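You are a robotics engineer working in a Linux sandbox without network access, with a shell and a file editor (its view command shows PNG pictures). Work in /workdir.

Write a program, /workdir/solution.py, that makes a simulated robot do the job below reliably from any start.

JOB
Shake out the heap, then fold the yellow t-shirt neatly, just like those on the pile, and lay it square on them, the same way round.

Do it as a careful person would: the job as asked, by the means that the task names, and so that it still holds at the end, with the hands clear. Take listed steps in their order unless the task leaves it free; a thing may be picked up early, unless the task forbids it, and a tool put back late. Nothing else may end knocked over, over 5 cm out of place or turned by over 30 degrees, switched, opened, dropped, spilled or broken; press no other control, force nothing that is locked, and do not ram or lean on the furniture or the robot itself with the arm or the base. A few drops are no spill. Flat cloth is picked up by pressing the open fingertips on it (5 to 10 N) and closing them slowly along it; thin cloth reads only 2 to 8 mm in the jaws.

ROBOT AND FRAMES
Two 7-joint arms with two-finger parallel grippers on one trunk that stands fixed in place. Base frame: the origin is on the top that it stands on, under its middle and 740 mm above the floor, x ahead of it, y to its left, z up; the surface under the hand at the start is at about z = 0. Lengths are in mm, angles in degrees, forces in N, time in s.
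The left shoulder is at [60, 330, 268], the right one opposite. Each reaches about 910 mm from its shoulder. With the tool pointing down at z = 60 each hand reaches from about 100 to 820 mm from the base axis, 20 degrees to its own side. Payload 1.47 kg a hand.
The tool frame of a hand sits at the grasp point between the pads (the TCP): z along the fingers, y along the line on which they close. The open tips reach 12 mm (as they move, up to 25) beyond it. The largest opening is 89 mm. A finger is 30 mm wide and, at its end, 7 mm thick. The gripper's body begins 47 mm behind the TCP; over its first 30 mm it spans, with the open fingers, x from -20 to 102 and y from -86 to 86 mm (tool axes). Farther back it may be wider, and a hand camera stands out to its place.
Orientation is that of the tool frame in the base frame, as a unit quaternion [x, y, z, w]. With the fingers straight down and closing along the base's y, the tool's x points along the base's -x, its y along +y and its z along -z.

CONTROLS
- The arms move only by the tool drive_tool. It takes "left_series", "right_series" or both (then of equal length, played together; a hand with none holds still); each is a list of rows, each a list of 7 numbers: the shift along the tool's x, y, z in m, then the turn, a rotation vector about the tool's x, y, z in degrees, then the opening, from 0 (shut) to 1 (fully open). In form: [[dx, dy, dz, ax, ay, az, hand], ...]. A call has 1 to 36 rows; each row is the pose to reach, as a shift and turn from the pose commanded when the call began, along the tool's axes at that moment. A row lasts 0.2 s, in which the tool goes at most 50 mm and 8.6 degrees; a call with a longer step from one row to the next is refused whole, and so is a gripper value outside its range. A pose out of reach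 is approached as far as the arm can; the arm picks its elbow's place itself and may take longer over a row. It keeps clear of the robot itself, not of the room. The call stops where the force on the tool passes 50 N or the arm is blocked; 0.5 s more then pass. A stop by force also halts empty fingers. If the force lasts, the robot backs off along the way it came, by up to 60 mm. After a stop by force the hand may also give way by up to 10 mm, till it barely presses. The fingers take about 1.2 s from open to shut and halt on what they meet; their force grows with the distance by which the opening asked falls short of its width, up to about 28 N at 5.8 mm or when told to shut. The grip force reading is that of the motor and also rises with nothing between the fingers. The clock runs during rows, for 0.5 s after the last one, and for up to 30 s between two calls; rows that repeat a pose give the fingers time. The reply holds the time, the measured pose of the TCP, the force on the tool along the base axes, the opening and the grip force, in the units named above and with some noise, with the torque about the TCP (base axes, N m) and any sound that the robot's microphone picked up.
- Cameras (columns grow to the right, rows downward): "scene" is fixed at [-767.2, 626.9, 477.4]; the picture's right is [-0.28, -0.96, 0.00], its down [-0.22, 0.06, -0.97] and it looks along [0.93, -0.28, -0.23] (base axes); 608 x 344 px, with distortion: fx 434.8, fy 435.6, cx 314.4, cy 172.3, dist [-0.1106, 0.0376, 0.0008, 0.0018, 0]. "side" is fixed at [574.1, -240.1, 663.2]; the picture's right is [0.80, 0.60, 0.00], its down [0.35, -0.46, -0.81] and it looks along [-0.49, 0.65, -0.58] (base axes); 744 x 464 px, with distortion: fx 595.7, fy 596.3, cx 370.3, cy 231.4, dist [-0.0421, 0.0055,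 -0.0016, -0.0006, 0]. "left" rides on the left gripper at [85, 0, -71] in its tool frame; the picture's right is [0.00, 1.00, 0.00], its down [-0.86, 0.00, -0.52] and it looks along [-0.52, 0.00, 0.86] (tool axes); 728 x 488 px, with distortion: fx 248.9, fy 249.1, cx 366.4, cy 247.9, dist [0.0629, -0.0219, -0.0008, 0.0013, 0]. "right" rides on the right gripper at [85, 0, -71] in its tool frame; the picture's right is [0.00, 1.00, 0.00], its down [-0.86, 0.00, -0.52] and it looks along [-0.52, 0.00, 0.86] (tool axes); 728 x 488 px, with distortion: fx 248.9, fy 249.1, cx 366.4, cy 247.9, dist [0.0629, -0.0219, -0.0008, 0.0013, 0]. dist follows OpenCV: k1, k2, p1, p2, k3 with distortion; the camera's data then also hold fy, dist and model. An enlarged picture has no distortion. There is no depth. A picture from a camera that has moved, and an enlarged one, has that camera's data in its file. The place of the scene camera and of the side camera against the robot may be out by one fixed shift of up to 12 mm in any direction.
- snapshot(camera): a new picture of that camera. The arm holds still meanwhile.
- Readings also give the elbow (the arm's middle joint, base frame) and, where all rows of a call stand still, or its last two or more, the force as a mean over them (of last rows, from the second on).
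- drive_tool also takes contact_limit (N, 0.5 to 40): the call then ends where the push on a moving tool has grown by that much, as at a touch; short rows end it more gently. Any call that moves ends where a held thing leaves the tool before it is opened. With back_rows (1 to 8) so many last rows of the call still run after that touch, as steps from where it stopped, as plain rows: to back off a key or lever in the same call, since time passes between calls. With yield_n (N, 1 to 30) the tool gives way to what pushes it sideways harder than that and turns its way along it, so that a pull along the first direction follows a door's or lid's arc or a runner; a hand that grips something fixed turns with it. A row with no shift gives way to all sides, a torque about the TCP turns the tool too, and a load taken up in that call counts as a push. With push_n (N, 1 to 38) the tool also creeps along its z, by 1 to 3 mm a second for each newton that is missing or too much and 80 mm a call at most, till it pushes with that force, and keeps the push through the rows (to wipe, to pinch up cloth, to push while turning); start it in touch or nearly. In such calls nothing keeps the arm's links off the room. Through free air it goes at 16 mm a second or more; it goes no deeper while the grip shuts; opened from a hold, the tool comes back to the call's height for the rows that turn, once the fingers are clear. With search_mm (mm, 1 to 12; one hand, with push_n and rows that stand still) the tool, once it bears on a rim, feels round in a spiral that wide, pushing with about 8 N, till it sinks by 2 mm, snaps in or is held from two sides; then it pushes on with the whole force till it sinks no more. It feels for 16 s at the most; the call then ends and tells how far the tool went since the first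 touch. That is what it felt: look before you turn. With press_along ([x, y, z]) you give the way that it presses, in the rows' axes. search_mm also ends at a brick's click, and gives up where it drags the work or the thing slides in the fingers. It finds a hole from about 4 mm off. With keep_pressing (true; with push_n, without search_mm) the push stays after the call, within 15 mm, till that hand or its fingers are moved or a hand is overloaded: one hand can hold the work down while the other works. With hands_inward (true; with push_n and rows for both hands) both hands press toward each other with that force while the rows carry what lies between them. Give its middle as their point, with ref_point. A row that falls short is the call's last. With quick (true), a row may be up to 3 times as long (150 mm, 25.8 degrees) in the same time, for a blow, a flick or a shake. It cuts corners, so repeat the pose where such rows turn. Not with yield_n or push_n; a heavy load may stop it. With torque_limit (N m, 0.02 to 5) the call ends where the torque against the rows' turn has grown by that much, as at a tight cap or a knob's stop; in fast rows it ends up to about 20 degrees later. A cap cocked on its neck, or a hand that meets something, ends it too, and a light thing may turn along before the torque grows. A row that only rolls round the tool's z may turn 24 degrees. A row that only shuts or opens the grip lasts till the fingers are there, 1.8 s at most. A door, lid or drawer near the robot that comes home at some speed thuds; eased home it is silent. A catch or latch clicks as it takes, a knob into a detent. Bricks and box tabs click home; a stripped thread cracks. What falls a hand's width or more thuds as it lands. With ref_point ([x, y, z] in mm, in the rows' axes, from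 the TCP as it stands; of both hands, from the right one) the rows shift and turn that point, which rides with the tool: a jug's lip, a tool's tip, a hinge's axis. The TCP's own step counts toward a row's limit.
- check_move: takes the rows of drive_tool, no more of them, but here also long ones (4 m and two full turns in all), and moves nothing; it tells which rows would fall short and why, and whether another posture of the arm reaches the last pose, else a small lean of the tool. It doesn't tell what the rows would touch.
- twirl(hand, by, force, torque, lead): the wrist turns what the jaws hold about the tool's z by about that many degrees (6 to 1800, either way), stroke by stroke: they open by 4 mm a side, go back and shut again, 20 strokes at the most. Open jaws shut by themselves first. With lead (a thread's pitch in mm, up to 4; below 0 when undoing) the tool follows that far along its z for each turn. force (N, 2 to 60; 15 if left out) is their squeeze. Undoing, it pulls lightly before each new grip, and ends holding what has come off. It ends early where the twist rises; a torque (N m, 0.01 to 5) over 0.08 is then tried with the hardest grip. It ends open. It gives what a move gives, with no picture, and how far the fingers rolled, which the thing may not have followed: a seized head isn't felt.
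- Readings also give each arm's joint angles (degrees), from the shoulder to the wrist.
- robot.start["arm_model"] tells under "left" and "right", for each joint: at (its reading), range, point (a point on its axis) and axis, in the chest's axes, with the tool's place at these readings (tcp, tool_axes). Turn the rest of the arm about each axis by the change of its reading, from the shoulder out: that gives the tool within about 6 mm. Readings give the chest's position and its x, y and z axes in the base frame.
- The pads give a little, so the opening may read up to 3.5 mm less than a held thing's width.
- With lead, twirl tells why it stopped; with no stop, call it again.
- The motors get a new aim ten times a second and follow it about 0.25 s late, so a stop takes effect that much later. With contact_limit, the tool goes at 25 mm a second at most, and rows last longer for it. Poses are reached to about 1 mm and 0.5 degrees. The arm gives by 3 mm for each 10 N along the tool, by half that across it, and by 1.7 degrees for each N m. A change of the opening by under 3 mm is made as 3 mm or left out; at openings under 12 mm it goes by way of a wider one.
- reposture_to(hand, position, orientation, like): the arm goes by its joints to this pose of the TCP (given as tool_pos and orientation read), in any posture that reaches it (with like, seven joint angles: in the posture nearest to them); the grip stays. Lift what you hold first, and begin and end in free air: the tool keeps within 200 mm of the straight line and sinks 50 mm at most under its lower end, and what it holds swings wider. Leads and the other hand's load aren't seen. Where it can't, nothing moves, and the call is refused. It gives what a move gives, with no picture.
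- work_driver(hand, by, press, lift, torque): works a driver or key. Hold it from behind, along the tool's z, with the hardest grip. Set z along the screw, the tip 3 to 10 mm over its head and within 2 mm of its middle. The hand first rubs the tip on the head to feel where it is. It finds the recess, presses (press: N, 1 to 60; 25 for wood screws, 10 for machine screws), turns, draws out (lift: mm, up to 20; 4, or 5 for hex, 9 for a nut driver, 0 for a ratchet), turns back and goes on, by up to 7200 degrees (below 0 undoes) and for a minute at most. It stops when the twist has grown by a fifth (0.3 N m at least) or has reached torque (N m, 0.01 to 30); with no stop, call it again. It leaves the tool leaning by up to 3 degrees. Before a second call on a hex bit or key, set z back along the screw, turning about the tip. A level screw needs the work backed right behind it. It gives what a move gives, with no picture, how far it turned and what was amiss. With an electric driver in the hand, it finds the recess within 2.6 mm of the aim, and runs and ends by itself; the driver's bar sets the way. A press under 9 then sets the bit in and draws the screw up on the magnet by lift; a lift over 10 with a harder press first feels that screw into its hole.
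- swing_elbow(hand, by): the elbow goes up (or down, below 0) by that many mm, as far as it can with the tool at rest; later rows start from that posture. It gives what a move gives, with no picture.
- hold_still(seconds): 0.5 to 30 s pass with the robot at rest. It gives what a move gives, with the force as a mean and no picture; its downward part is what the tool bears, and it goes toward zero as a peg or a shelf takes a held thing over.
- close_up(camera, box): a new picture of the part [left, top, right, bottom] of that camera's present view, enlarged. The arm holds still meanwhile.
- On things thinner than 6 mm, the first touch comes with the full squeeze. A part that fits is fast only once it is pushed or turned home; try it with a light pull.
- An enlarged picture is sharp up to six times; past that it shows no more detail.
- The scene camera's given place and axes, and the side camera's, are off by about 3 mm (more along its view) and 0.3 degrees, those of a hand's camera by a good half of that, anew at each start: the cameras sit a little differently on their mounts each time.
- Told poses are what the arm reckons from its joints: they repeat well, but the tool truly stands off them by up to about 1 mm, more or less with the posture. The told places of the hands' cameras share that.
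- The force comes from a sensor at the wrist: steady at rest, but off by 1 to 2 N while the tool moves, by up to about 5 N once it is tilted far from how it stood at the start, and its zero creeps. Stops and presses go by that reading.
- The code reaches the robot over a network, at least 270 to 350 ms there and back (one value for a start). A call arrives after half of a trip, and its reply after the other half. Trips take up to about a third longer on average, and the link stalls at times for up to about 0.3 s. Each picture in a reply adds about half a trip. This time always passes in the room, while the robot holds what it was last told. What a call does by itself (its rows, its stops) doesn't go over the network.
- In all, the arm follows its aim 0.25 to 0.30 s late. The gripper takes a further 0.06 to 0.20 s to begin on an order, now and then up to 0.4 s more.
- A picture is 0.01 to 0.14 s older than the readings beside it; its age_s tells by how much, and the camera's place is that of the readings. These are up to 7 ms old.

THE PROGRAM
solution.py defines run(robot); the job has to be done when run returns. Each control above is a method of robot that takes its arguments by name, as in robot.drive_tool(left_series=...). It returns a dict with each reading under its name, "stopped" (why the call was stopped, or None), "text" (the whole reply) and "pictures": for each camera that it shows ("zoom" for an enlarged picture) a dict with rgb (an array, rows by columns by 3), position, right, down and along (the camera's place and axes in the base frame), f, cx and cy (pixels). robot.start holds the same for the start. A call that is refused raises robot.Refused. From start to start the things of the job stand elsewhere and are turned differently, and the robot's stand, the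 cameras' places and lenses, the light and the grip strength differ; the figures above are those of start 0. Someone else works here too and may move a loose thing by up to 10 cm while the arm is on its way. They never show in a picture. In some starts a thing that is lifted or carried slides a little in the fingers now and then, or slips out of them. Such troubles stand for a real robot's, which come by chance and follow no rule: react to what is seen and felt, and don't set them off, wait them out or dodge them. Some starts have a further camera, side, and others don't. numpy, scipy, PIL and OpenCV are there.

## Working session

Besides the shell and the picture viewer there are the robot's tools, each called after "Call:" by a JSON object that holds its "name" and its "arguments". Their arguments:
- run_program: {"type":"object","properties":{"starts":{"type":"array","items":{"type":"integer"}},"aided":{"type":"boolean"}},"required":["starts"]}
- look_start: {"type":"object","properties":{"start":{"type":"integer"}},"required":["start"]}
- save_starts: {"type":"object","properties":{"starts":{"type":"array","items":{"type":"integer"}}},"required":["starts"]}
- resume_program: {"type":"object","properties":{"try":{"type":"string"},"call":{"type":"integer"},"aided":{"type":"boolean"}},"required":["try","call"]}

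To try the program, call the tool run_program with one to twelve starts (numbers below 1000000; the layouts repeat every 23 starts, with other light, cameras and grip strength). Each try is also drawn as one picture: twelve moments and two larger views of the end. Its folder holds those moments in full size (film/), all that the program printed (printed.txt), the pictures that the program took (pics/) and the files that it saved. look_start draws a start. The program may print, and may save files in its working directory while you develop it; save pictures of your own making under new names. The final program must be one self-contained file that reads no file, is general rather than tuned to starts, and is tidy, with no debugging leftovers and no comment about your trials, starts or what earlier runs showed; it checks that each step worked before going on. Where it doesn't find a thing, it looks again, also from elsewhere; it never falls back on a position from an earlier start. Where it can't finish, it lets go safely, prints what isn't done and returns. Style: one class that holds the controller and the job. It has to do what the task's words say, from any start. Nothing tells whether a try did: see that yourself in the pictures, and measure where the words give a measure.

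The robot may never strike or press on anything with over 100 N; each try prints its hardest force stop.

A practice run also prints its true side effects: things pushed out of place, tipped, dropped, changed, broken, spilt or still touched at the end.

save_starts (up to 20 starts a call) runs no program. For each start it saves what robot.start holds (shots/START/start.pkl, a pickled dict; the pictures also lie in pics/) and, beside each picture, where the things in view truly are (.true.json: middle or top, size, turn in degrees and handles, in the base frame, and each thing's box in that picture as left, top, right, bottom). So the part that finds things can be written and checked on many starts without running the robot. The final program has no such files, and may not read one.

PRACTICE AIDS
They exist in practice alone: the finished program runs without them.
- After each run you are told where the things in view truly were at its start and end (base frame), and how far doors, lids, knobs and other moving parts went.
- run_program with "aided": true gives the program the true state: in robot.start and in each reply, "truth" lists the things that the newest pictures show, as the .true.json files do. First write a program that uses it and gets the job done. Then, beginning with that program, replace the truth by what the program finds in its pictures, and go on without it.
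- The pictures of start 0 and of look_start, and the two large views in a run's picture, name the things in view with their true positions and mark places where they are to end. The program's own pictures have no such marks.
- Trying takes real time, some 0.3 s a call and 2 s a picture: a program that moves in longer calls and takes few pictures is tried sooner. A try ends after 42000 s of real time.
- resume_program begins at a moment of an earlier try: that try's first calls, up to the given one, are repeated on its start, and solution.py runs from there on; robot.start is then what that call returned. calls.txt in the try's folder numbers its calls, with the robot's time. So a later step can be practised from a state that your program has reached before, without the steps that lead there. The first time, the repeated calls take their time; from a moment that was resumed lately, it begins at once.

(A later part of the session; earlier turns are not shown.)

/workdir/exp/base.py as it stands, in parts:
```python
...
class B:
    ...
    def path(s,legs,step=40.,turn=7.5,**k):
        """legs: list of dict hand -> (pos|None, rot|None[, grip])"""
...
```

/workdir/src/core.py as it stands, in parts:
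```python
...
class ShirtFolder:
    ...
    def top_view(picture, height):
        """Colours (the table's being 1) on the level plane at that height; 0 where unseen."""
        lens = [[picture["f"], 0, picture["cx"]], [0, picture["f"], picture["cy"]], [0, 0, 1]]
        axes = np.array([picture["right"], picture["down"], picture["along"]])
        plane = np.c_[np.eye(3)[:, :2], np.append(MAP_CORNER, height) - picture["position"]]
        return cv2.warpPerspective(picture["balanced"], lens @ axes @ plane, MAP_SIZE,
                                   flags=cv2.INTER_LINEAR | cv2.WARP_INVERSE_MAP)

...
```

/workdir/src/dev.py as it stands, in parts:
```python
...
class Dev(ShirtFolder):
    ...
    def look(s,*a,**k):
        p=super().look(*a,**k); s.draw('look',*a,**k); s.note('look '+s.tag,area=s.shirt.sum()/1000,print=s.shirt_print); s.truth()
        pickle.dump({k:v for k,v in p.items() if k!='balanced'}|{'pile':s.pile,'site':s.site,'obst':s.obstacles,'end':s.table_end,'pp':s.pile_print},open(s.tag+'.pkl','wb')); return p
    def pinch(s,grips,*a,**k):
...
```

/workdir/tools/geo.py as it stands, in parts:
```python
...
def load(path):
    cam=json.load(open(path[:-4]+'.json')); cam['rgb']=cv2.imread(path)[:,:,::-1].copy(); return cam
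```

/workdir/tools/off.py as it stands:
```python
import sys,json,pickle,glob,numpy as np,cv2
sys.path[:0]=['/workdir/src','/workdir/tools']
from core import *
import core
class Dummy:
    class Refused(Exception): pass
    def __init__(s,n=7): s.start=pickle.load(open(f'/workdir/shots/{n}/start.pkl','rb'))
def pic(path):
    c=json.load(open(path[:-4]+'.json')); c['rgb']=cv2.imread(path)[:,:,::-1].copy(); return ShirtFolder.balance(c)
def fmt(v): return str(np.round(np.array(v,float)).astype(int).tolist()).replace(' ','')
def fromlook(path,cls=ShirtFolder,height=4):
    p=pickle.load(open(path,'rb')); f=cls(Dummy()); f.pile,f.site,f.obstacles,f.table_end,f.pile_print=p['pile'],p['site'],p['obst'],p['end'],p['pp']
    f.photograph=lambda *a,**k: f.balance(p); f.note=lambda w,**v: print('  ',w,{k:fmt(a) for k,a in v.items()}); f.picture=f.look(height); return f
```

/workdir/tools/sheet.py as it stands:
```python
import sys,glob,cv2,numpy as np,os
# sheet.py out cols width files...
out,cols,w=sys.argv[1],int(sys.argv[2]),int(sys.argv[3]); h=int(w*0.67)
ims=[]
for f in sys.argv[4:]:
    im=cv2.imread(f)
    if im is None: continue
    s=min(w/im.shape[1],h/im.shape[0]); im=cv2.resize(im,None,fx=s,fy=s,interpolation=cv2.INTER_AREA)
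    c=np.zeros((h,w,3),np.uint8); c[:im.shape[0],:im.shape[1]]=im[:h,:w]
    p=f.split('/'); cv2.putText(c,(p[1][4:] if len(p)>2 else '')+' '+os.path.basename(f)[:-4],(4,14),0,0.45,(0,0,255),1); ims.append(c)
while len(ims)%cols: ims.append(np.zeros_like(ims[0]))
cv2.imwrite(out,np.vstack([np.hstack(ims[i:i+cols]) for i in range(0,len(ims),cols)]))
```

View /workdir/viz/s2.jpg

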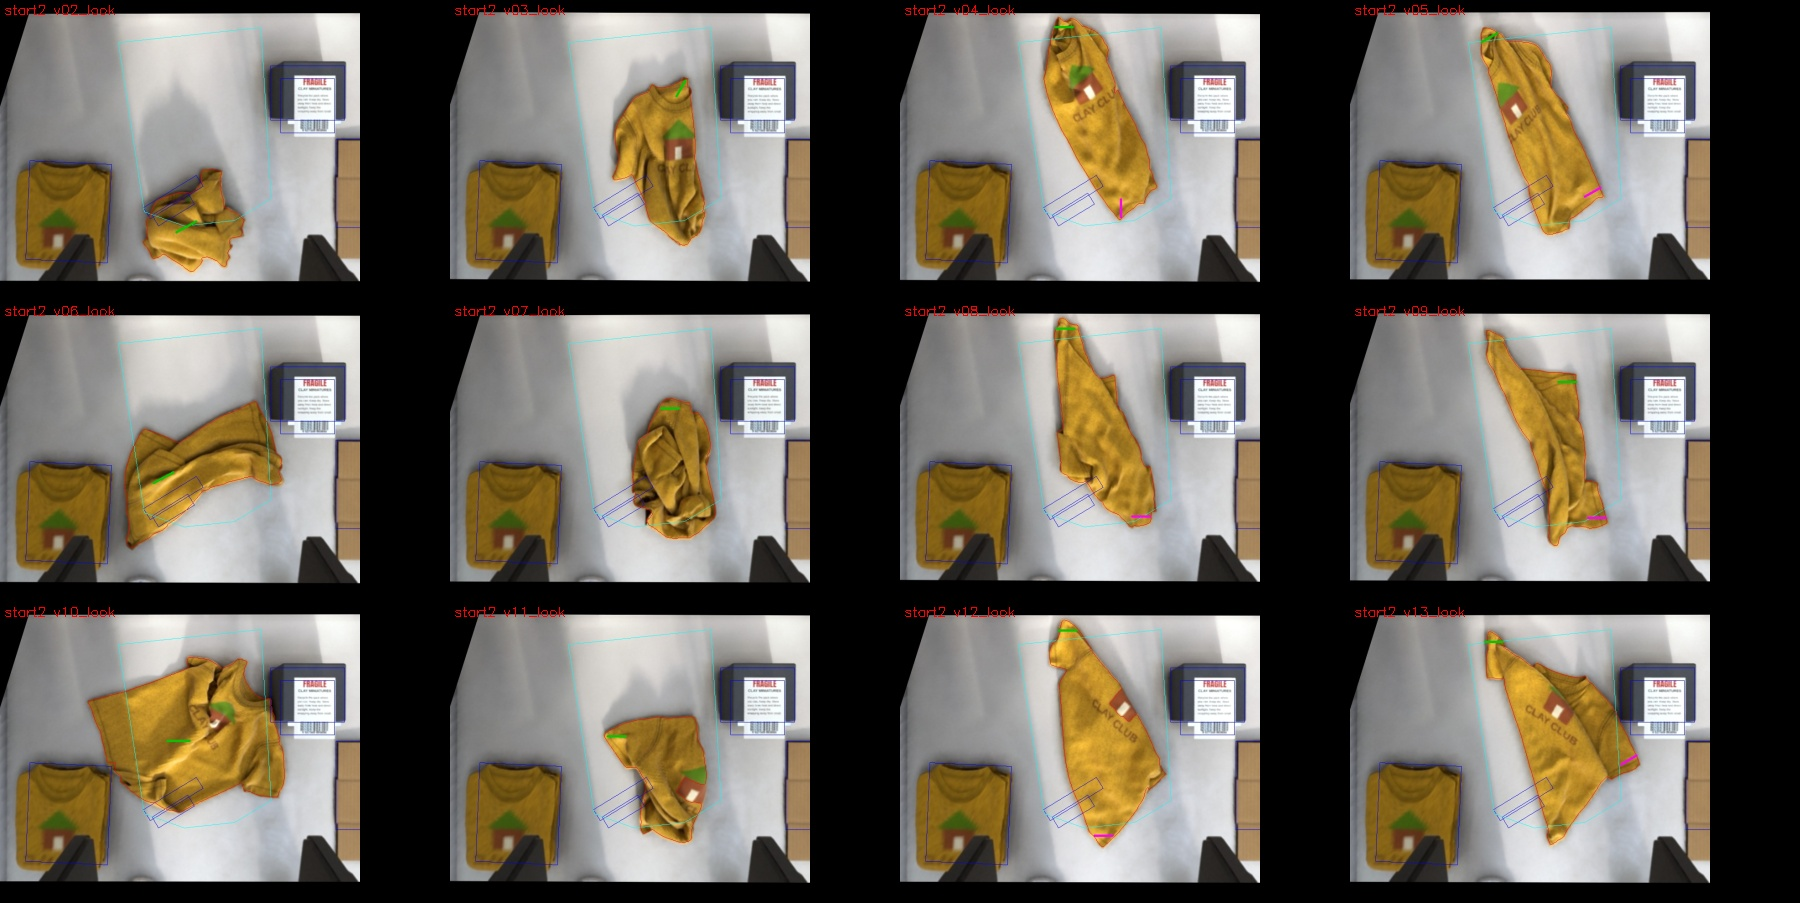

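View /workdir/viz/s10.jpg

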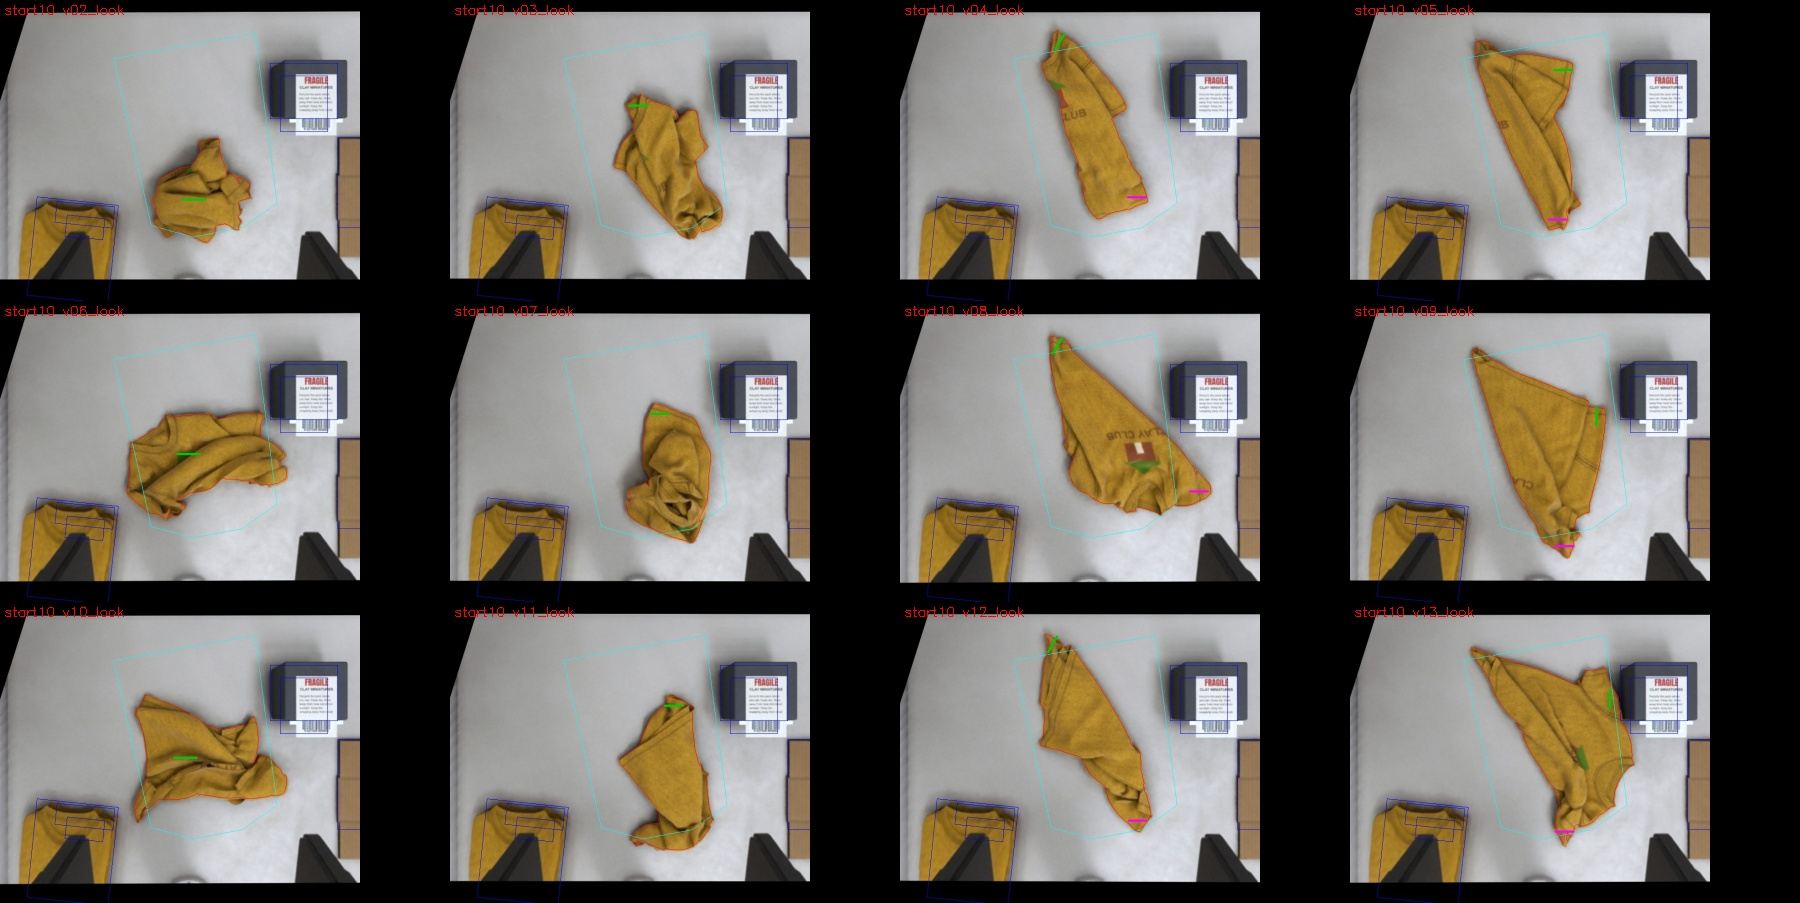

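View /workdir/viz/s3.jpg

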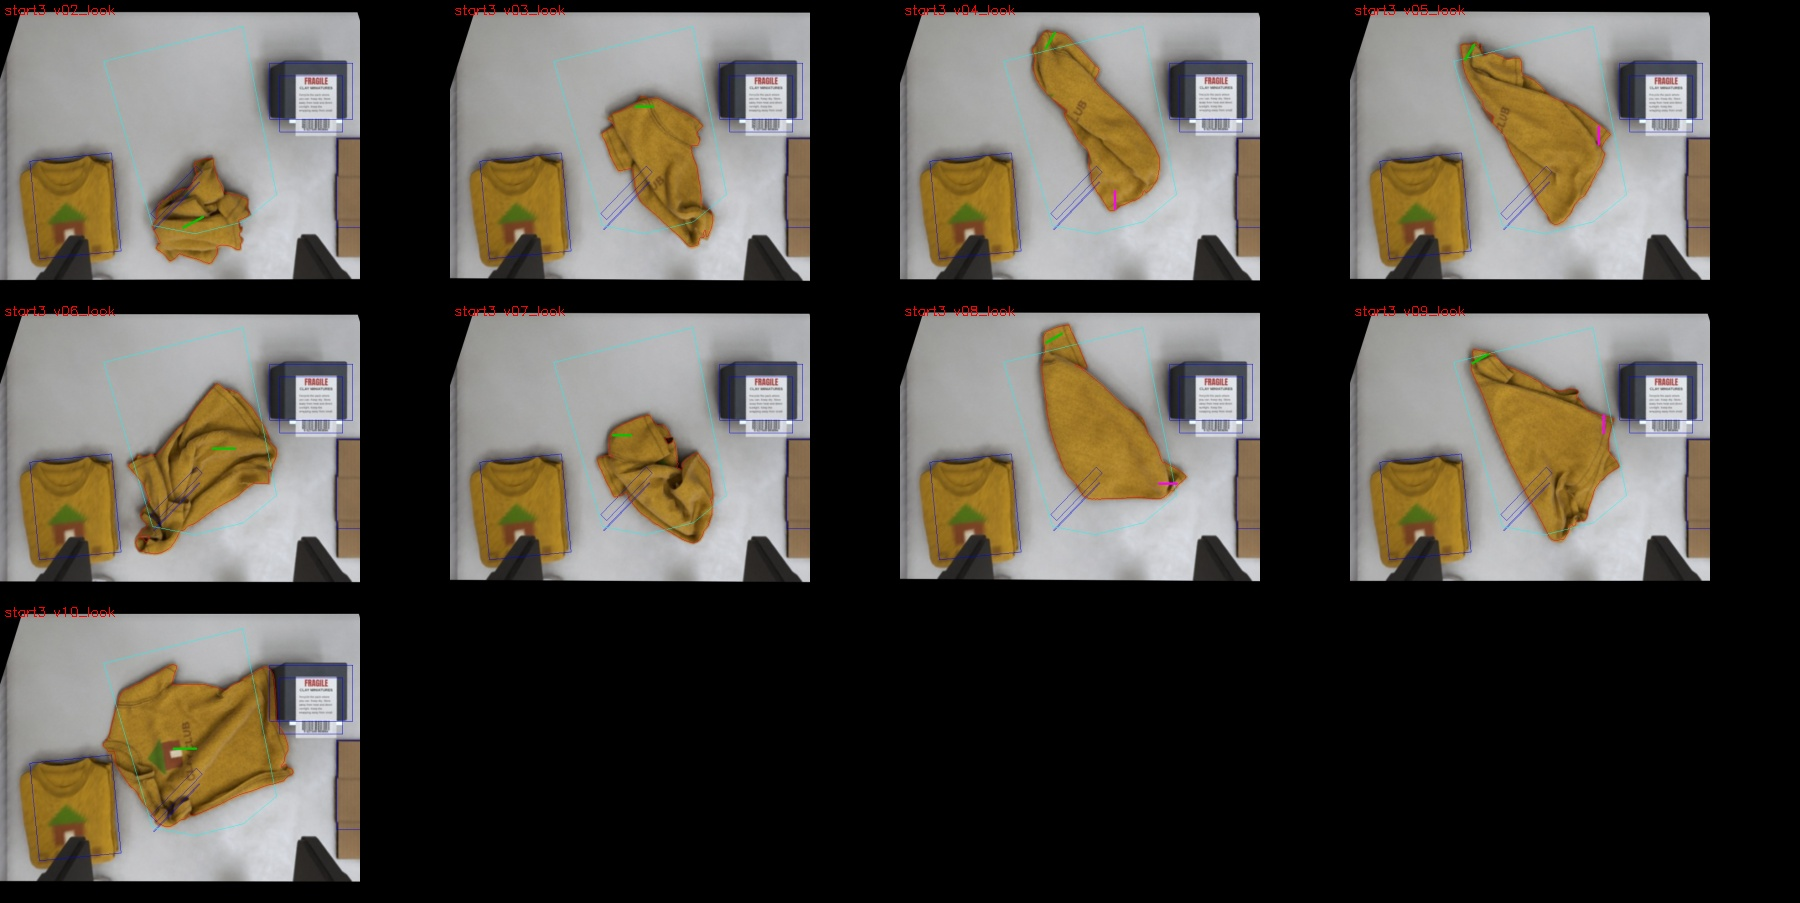

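View /workdir/viz/s12.jpg

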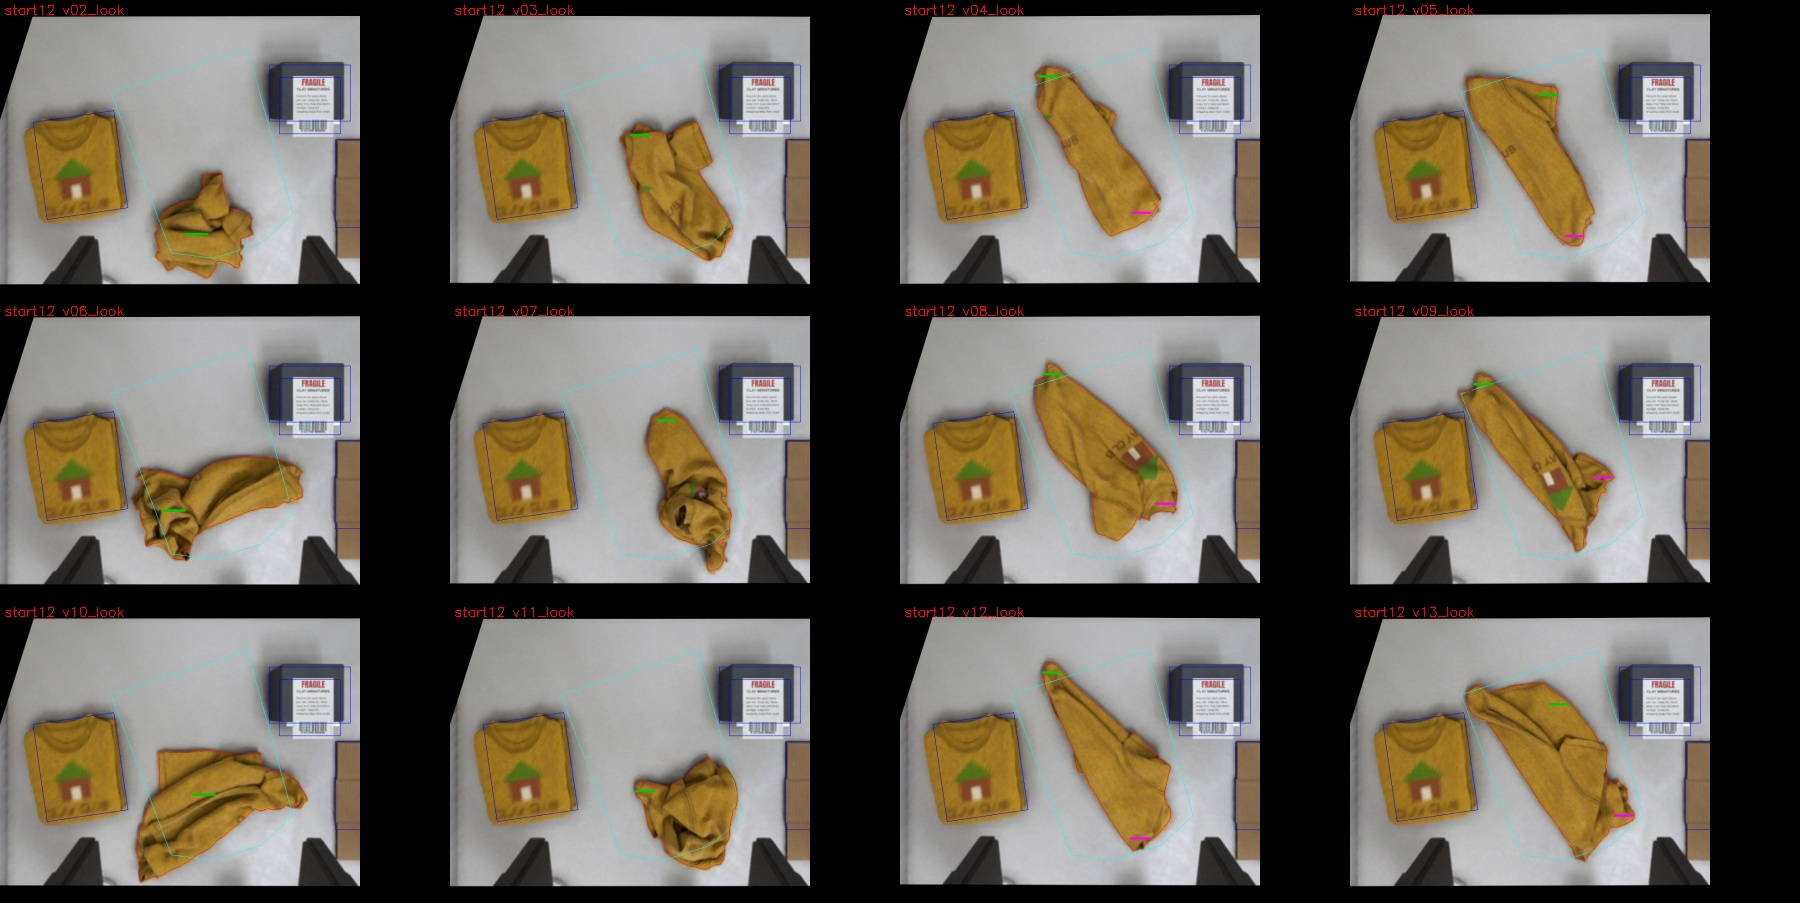

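```bash
cd /workdir; which gcc cc g++ clang tcc rustc go; python3 -c "import numba" ; python3 -c "import torch"; python3 -c "import sklearn"; pip list 2>/dev/null; nproc; free -g; tail -12 runs/027_start3/log.txt | cut -c1-250; cat runs/028_start7/log.txt | head -5 | cut -c1-200; ls -la --time-style=full-iso runs/027_start2/log.txt runs/028_start7/log.txt runs/027_start2/film.png runs/028_start7/film.png
```

```text
2
               total        used        free      shared  buff/cache   available
Mem:               3           0           3           0           0           3
Swap:              0           0           0
                               ~~~~~~~~~~~~~~~~~~~~~~~~~^^^^^^^^^^
  File "solution.py", line 677, in shake_heap
    self.pinch({LEFT: self.any_grip(LEFT, np.append(middle, 12.0))}, opening=50)
    ~~~~~~~~~~^^^^^^^^^^^^^^^^^^^^^^^^^^^^^^^^^^^^^^^^^^^^^^^^^^^^^^^^^^^^^^^^^^
  File "solution.py", line 975, in pinch
    return super().pinch(grips,*a,**k)
           ~~~~~~~~~~~~~^^^^^^^^^^^^^^
  File "solution.py", line 335, in pinch
    raise self.Setback("the fingers closed on nothing")
<run_path>.ShirtFolder.Setback: the fingers closed on nothing

[140 306s r2068] end
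[1 158s r1]   l[405,230,378]t12 F0 w88.8 r[351,-300,301]t0 F1 w30.0 [-13,-35,21,121,11,80,5] [6,-37,0,134,0,83,6] repos  
[2 160s r2]   l[458,250,380]t12 F0 w88.8 r[351,-300,301]t0 F1 w30.0 [12,-23,1,114,-2,77,13] [5,-37,0,134,0,83,6] repos  
[4 163s r4]   l[317,299,380]t12 F0 w88.8 r[351,-300,301]t0 F1 w30.0 [8,-51,0,131,-1,88,8] [5,-37,0,134,0,83,6] repos  
[6 166s r7]   l[363,219,380]t12 F0 w88.8 r[351,-300,301]t0 F1 w30.0 [22,-38,1,125,-4,83,23] [5,-37,0,134,0,83,6] repos  
[8 169s r9]   l[363,448,380]t12 F0 w88.8 r[351,-300,301]t0 F1 w30.0 [-23,-38,-1,124,4,82,-24] [5,-37,0,134,0,83,6] repos  
-rw-r--r-- 1 agent agent 1347273 1970-01-01 00:00:00.000000000 +0000 runs/027_start2/film.png
-rw-r--r-- 1 agent agent   25068 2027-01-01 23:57:53.421367928 +0000 runs/027_start2/log.txt
-rw-r--r-- 1 agent agent 1309295 1970-01-01 00:00:00.000000000 +0000 runs/028_start7/film.png
-rw-r--r-- 1 agent agent    2464 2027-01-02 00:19:18.757422142 +0000 runs/028_start7/log.txtwhich: no gcc in (/usr/local/sbin:/usr/local/bin:/usr/sbin:/usr/bin:/sbin:/bin)
which: no cc in (/usr/local/sbin:/usr/local/bin:/usr/sbin:/usr/bin:/sbin:/bin)
which: no g++ in (/usr/local/sbin:/usr/local/bin:/usr/sbin:/usr/bin:/sbin:/bin)
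which: no clang in (/usr/local/sbin:/usr/local/bin:/usr/sbin:/usr/bin:/sbin:/bin)
which: no tcc in (/usr/local/sbin:/usr/local/bin:/usr/sbin:/usr/bin:/sbin:/bin)
which: no rustc in (/usr/local/sbin:/usr/local/bin:/usr/sbin:/usr/bin:/sbin:/bin)
which: no go in (/usr/local/sbin:/usr/local/bin:/usr/sbin:/usr/bin:/sbin:/bin)
Traceback (most recent call last):
  File "<string>", line 1, in <module>
    import numba
ModuleNotFoundError: No module named 'numba'
Traceback (most recent call last):
  File "<string>", line 1, in <module>
    import torch
ModuleNotFoundError: No module named 'torch'
Traceback (most recent call last):
  File "<string>", line 1, in <module>
    import sklearn
ModuleNotFoundError: No module named 'sklearn'
```

```bash
cd /workdir; ls runs/027_start2/pics | head -40; python3 - <<'E'
import pickle,cv2,numpy as np
ims=[]
for f in ['runs/027_start2/v02_look.pkl','runs/027_start2/v10_look.pkl','runs/027_start10/v09_look.pkl','runs/027_start2/v09_look.pkl']:
    p=pickle.load(open(f,'rb')); print(p['rgb'].shape,p['f'],p['position']); ims.append(p['rgb'][:,:,::-1])
cv2.imwrite('viz/a.png',np.vstack([np.hstack(ims[:2]),np.hstack(ims[2:])]))
E
```

```text
000_left.json
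000_left.png
000_right.json
000_right.png
000_scene.json
000_scene.png
000_side.json
000_side.png
005_zoom.json
005_zoom.png
008_zoom.json
008_zoom.png
010_zoom.json
010_zoom.png
013_zoom.json
013_zoom.png
015_zoom.json
015_zoom.png
033_zoom.json
033_zoom.png
051_zoom.json
051_zoom.png
071_zoom.json
071_zoom.png
091_zoom.json
091_zoom.png
107_zoom.json
107_zoom.png
123_zoom.json
123_zoom.png
141_zoom.json
141_zoom.png
159_zoom.json
159_zoom.png
174_zoom.json
174_zoom.png
188_zoom.json
188_zoom.png
205_zoom.json
205_zoom.png
(485, 728, 3) 382.5 [482.3 207.  489.8]
(485, 728, 3) 382.5 [482.3 206.4 489.5]
(485, 728, 3) 382.5 [484.2 316.5 489.9]
(485, 728, 3) 382.5 [482.4 206.7 489.6]
```

View /workdir/viz/a.png

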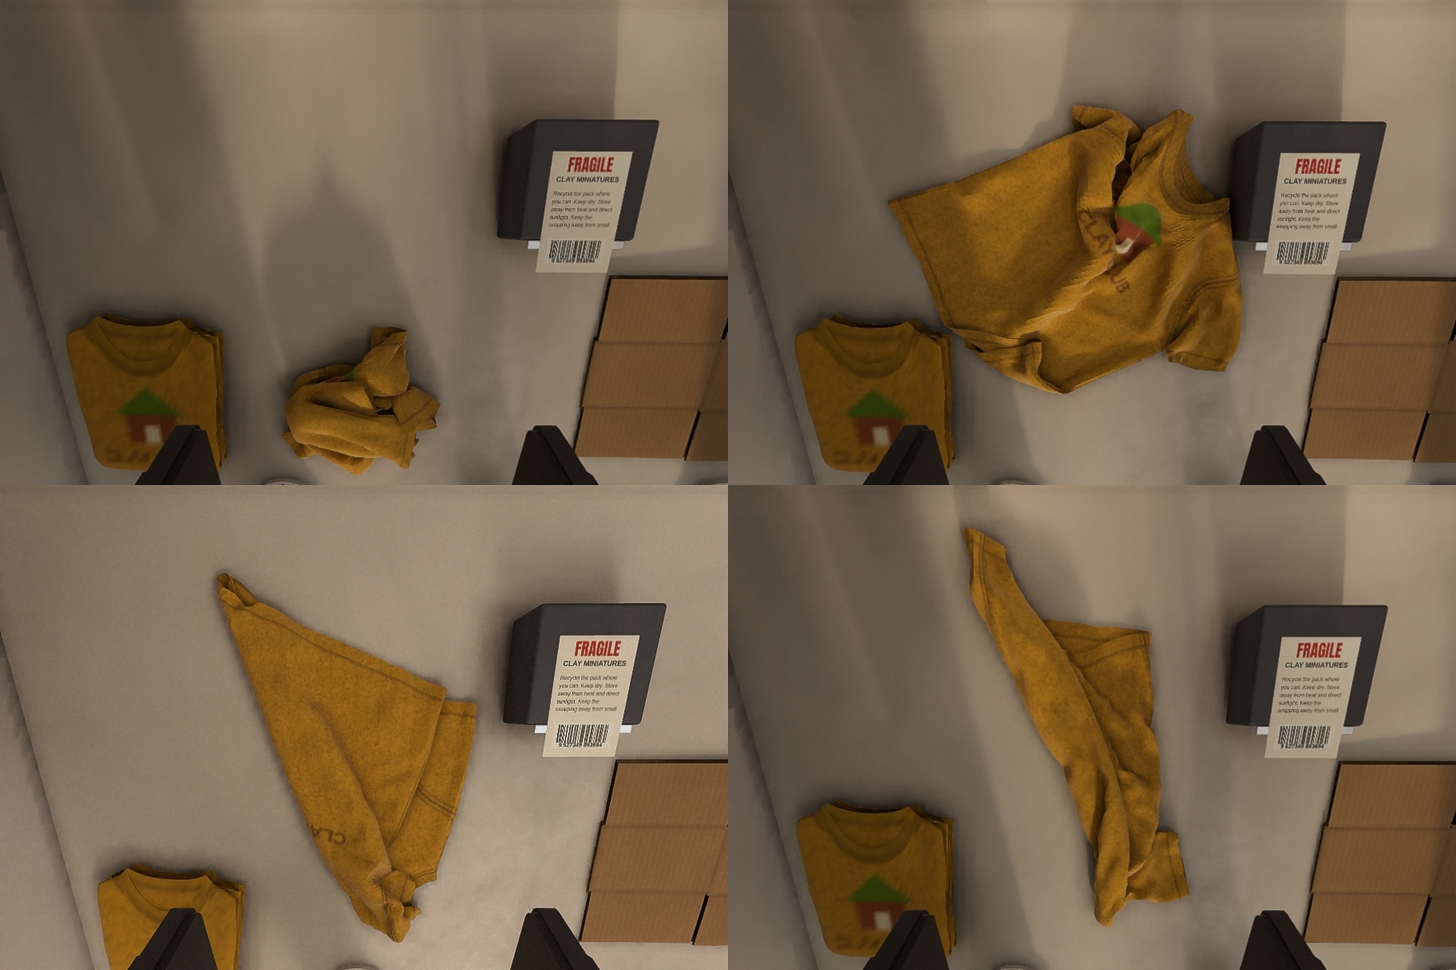

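```bash
cd /workdir; cat > tools/ridge.py <<'E'
import sys; sys.path.insert(0,'/workdir/tools')
from off import *
from scipy.ndimage import gaussian_filter as G
ims=[]
for f in sys.argv[1:]:
    p=pickle.load(open(f,'rb')); p['balanced']=p['rgb'].astype(np.float32)+1
    v=ShirtFolder.top_view(p,4); g=np.log(v[...,0]+v[...,1]+1)
    s=1.3
    xx,yy,xy=G(g,s,(0,2)),G(g,s,(2,0)),G(g,s,(1,1))
    r=(xx+yy)/2+np.sqrt(((xx-yy)/2)**2+xy**2)
    y=int(p['site'][1])+400+40
    crop=lambda a:np.ascontiguousarray(np.swapaxes(a[y-240:y+240,140:720],0,1)[::-1,::-1])
    ims.append(np.vstack([crop(np.clip(v*1.4,0,255).astype(np.uint8)[:,:,::-1]),cv2.cvtColor(crop(np.clip(r*8000,0,255).astype(np.uint8)),cv2.COLOR_GRAY2BGR)]))
cv2.imwrite('/workdir/viz/a.png',np.hstack(ims))
E
python3 tools/ridge.py runs/027_start2/v02_look.pkl runs/027_start2/v10_look.pkl runs/027_start10/v09_look.pkl runs/027_start3/v09_look.pkl
```

```text
(no output)
```

View /workdir/viz/a.png

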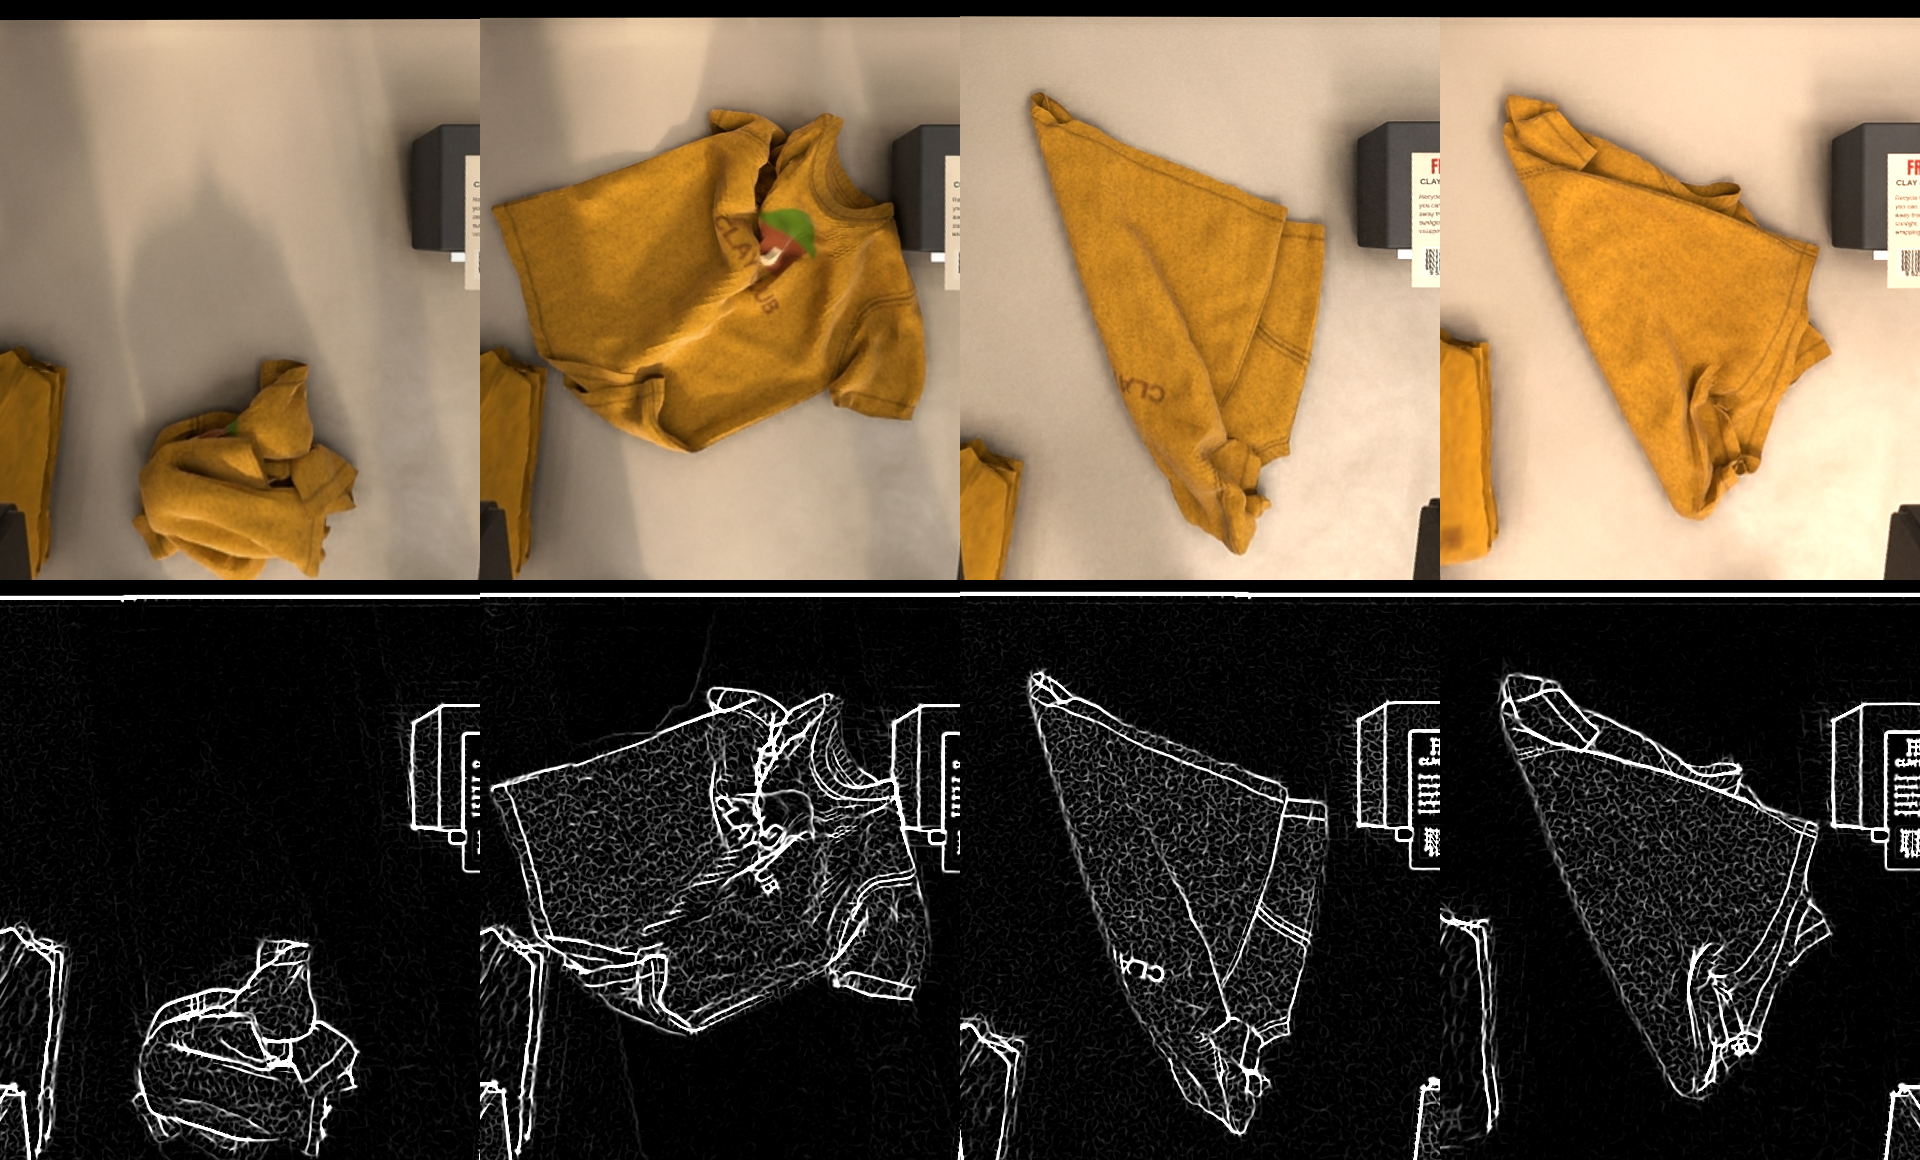

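```bash
cd /workdir; ls runs/027_start2/film | head -20; python3 tools/sheet.py viz/a.jpg 3 608 runs/027_start2/pics/000_scene.png runs/027_start3/pics/000_scene.png runs/027_start10/pics/000_scene.png runs/027_start12/pics/000_scene.png shots/5/pics/*scene.png shots/17/pics/*scene.png; for s in 2 3 10 12; do echo == $s; grep -E '>>|push_n|contact_limit' runs/027_start$s/log.txt | sed -E 's/\[[0-9]+ [0-9]+s r[0-9]+\] +//; s/ \[[-0-9,]+\] \[[-0-9,]+\] drive//; s/t[0-9]+ F[0-9]+//g; s/# >> shake_//' | tr '\n' ' ' | sed 's/heap/\nheap/g'; echo; done
```

```text
00_0s.png
01_25s.png
02_49s.png
03_72s.png
04_100s.png
05_125s.png
06_162s.png
07_196s.png
08_244s.png
09_309s.png
10_368s.png
11_456s.png
== 2

heap  l[234,231,22] w6.0 r[350,-300,300] w88.8 push_n  by_tip  l[537,132,5] w4.0 r[350,-300,300] w88.8 push_n  by_diagonal  l[677,279,13] w4.8 r[276,158,5] w4.0 push_n  by_sleeves  l[654,334,8] w4.8 r[308,111,4] w4.4 push_n  l[510,410,445] w4.8 r[550,14,444] w4.4 contact_limit  
heap  l[343,281,9] w4.8 r[350,-300,300] w88.8 push_n  by_tip  l[496,156,5] w6.0 r[350,-300,300] w88.8 push_n  by_diagonal  l[676,276,13] w3.6 r[258,115,7] w5.2 push_n  by_sleeves  l[554,162,4] w3.6 r[256,102,4] w6.0 push_n  l[511,373,445] w3.6 r[543,48,443] w4.0 contact_limit stopped in row 1 (right hand): the force on the tool changed by as much as was asked; the  
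heap  l[426,247,6] w3.6 r[350,-300,300] w88.8 push_n  by_tip  l[437,274,4] w4.0 r[350,-300,300] w88.8 push_n  by_diagonal  l[674,271,12] w4.8 r[219,193,4] w3.6 push_n  by_sleeves  l[646,324,9] w4.4 r[385,30,5] w4.8 push_n  l[507,408,446] w4.4 r[549,12,445] w4.8 contact_limit  
== 3

heap  l[246,114,20] w7.5 r[350,-300,300] w88.8 push_n  by_tip  l[498,113,8] w6.4 r[350,-300,300] w88.8 push_n  by_diagonal  l[643,210,8] w5.6 r[292,72,4] w4.0 push_n  by_sleeves  l[616,279,6] w6.4 r[433,-4,5] w2.9 push_n  l[466,301,444] w6.0 r[555,-42,443] w2.3 contact_limit stopped in row 1 (right hand): the force on the tool changed by as much as was asked; the  
heap  l[408,49,6] w4.8 r[351,-299,300] w88.8 push_n  by_tip  l[437,160,7] w3.6 r[351,-299,300] w88.8 push_n  by_diagonal  l[654,203,11] w3.2 r[330,-45,5] w6.0 push_n  by_sleeves  l[605,253,4] w6.4 r[460,-15,5] w4.0 push_n  l[474,284,447] w6.4 r[548,-20,445] w4.0 contact_limit stopped in row 1 (left hand): the force on the tool changed by as much as was asked; the c 
heap  l[409,135,11] w0.0 r[350,-300,300] w88.8 push_n  l[408,135,12] w0.0 r[350,-300,300] w88.8 push_n  l[409,134,15] w0.0 r[350,-300,300] w88.8 push_n      s.note('>> '+name); return getattr(ShirtFolder,name)(s,*a,**k) 
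== 10

heap  l[294,320,19] w7.1 r[351,-300,300] w88.7 push_n  by_tip  l[501,332,8] w4.0 r[350,-300,300] w88.7 push_n  by_diagonal  l[639,396,6] w4.7 r[297,230,8] w4.7 push_n  by_sleeves  l[579,278,3] w4.0 r[248,293,7] w6.5 push_n  l[476,497,447] w4.0 r[536,145,444] w6.5 contact_limit stopped in row 1 (left hand): the force on the tool changed by as much as was asked; the c 
heap  l[395,333,5] w2.5 r[350,-300,300] w88.7 push_n  by_tip  l[484,287,4] w4.3 r[350,-300,300] w88.7 push_n  by_diagonal  l[634,401,4] w5.6 r[313,93,7] w5.3 push_n  by_sleeves  l[479,205,3] w3.7 r[192,279,6] w6.8 push_n  l[475,493,447] w3.7 r[536,148,442] w6.8 contact_limit stopped in row 2 (right hand): the force on the tool changed by as much as was asked; the  
heap  l[390,341,4] w3.7 r[349,-300,300] w88.3 push_n  by_tip  l[505,257,5] w4.7 r[349,-300,300] w88.3 push_n  by_diagonal  l[637,412,3] w4.0 r[251,228,4] w4.0 push_n  by_sleeves  l[519,174,7] w3.7 r[226,278,4] w5.3 push_n  l[477,501,444] w3.7 r[536,146,444] w5.3 contact_limit stopped in row 2 (left hand): the force on the tool changed by as much as was asked; the c 
== 12

heap  l[217,107,20] w8.3 r[350,-300,300] w89.0 push_n  by_tip  l[435,123,10] w4.5 r[350,-300,300] w89.0 push_n  by_diagonal  l[564,214,7] w6.7 r[264,14,7] w7.0 push_n  by_sleeves  l[523,107,5] w4.5 r[214,53,5] w7.0 push_n  l[402,271,446] w4.5 r[508,-50,443] w7.7 contact_limit stopped in row 1 (right hand): the force on the tool changed by as much as was asked; the  
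heap  l[272,160,9] w5.8 r[350,-300,300] w89.0 push_n  by_tip  l[471,64,5] w5.8 r[350,-300,300] w89.0 push_n  by_diagonal  l[572,205,4] w4.5 r[287,-41,5] w5.1 push_n  by_sleeves  l[548,247,6] w6.1 r[345,-9,5] w3.8 push_n  l[394,290,446] w5.1 r[515,-71,445] w3.8 contact_limit stopped in row 1 (left hand): the force on the tool changed by as much as was asked; the c 
heap  l[309,92,8] w4.5 r[350,-300,300] w89.0 push_n  by_tip  l[318,111,6] w4.8 r[350,-300,300] w89.0 push_n  by_diagonal  l[577,206,5] w5.1 r[212,18,4] w3.2 push_n  by_sleeves  l[508,86,6] w4.5 r[262,-55,6] w3.8 push_n  l[409,253,446] w3.8 r[504,-30,444] w3.8 contact_limit stopped in row 1 (left hand): the force on the tool changed by as much as was asked; the c 
```

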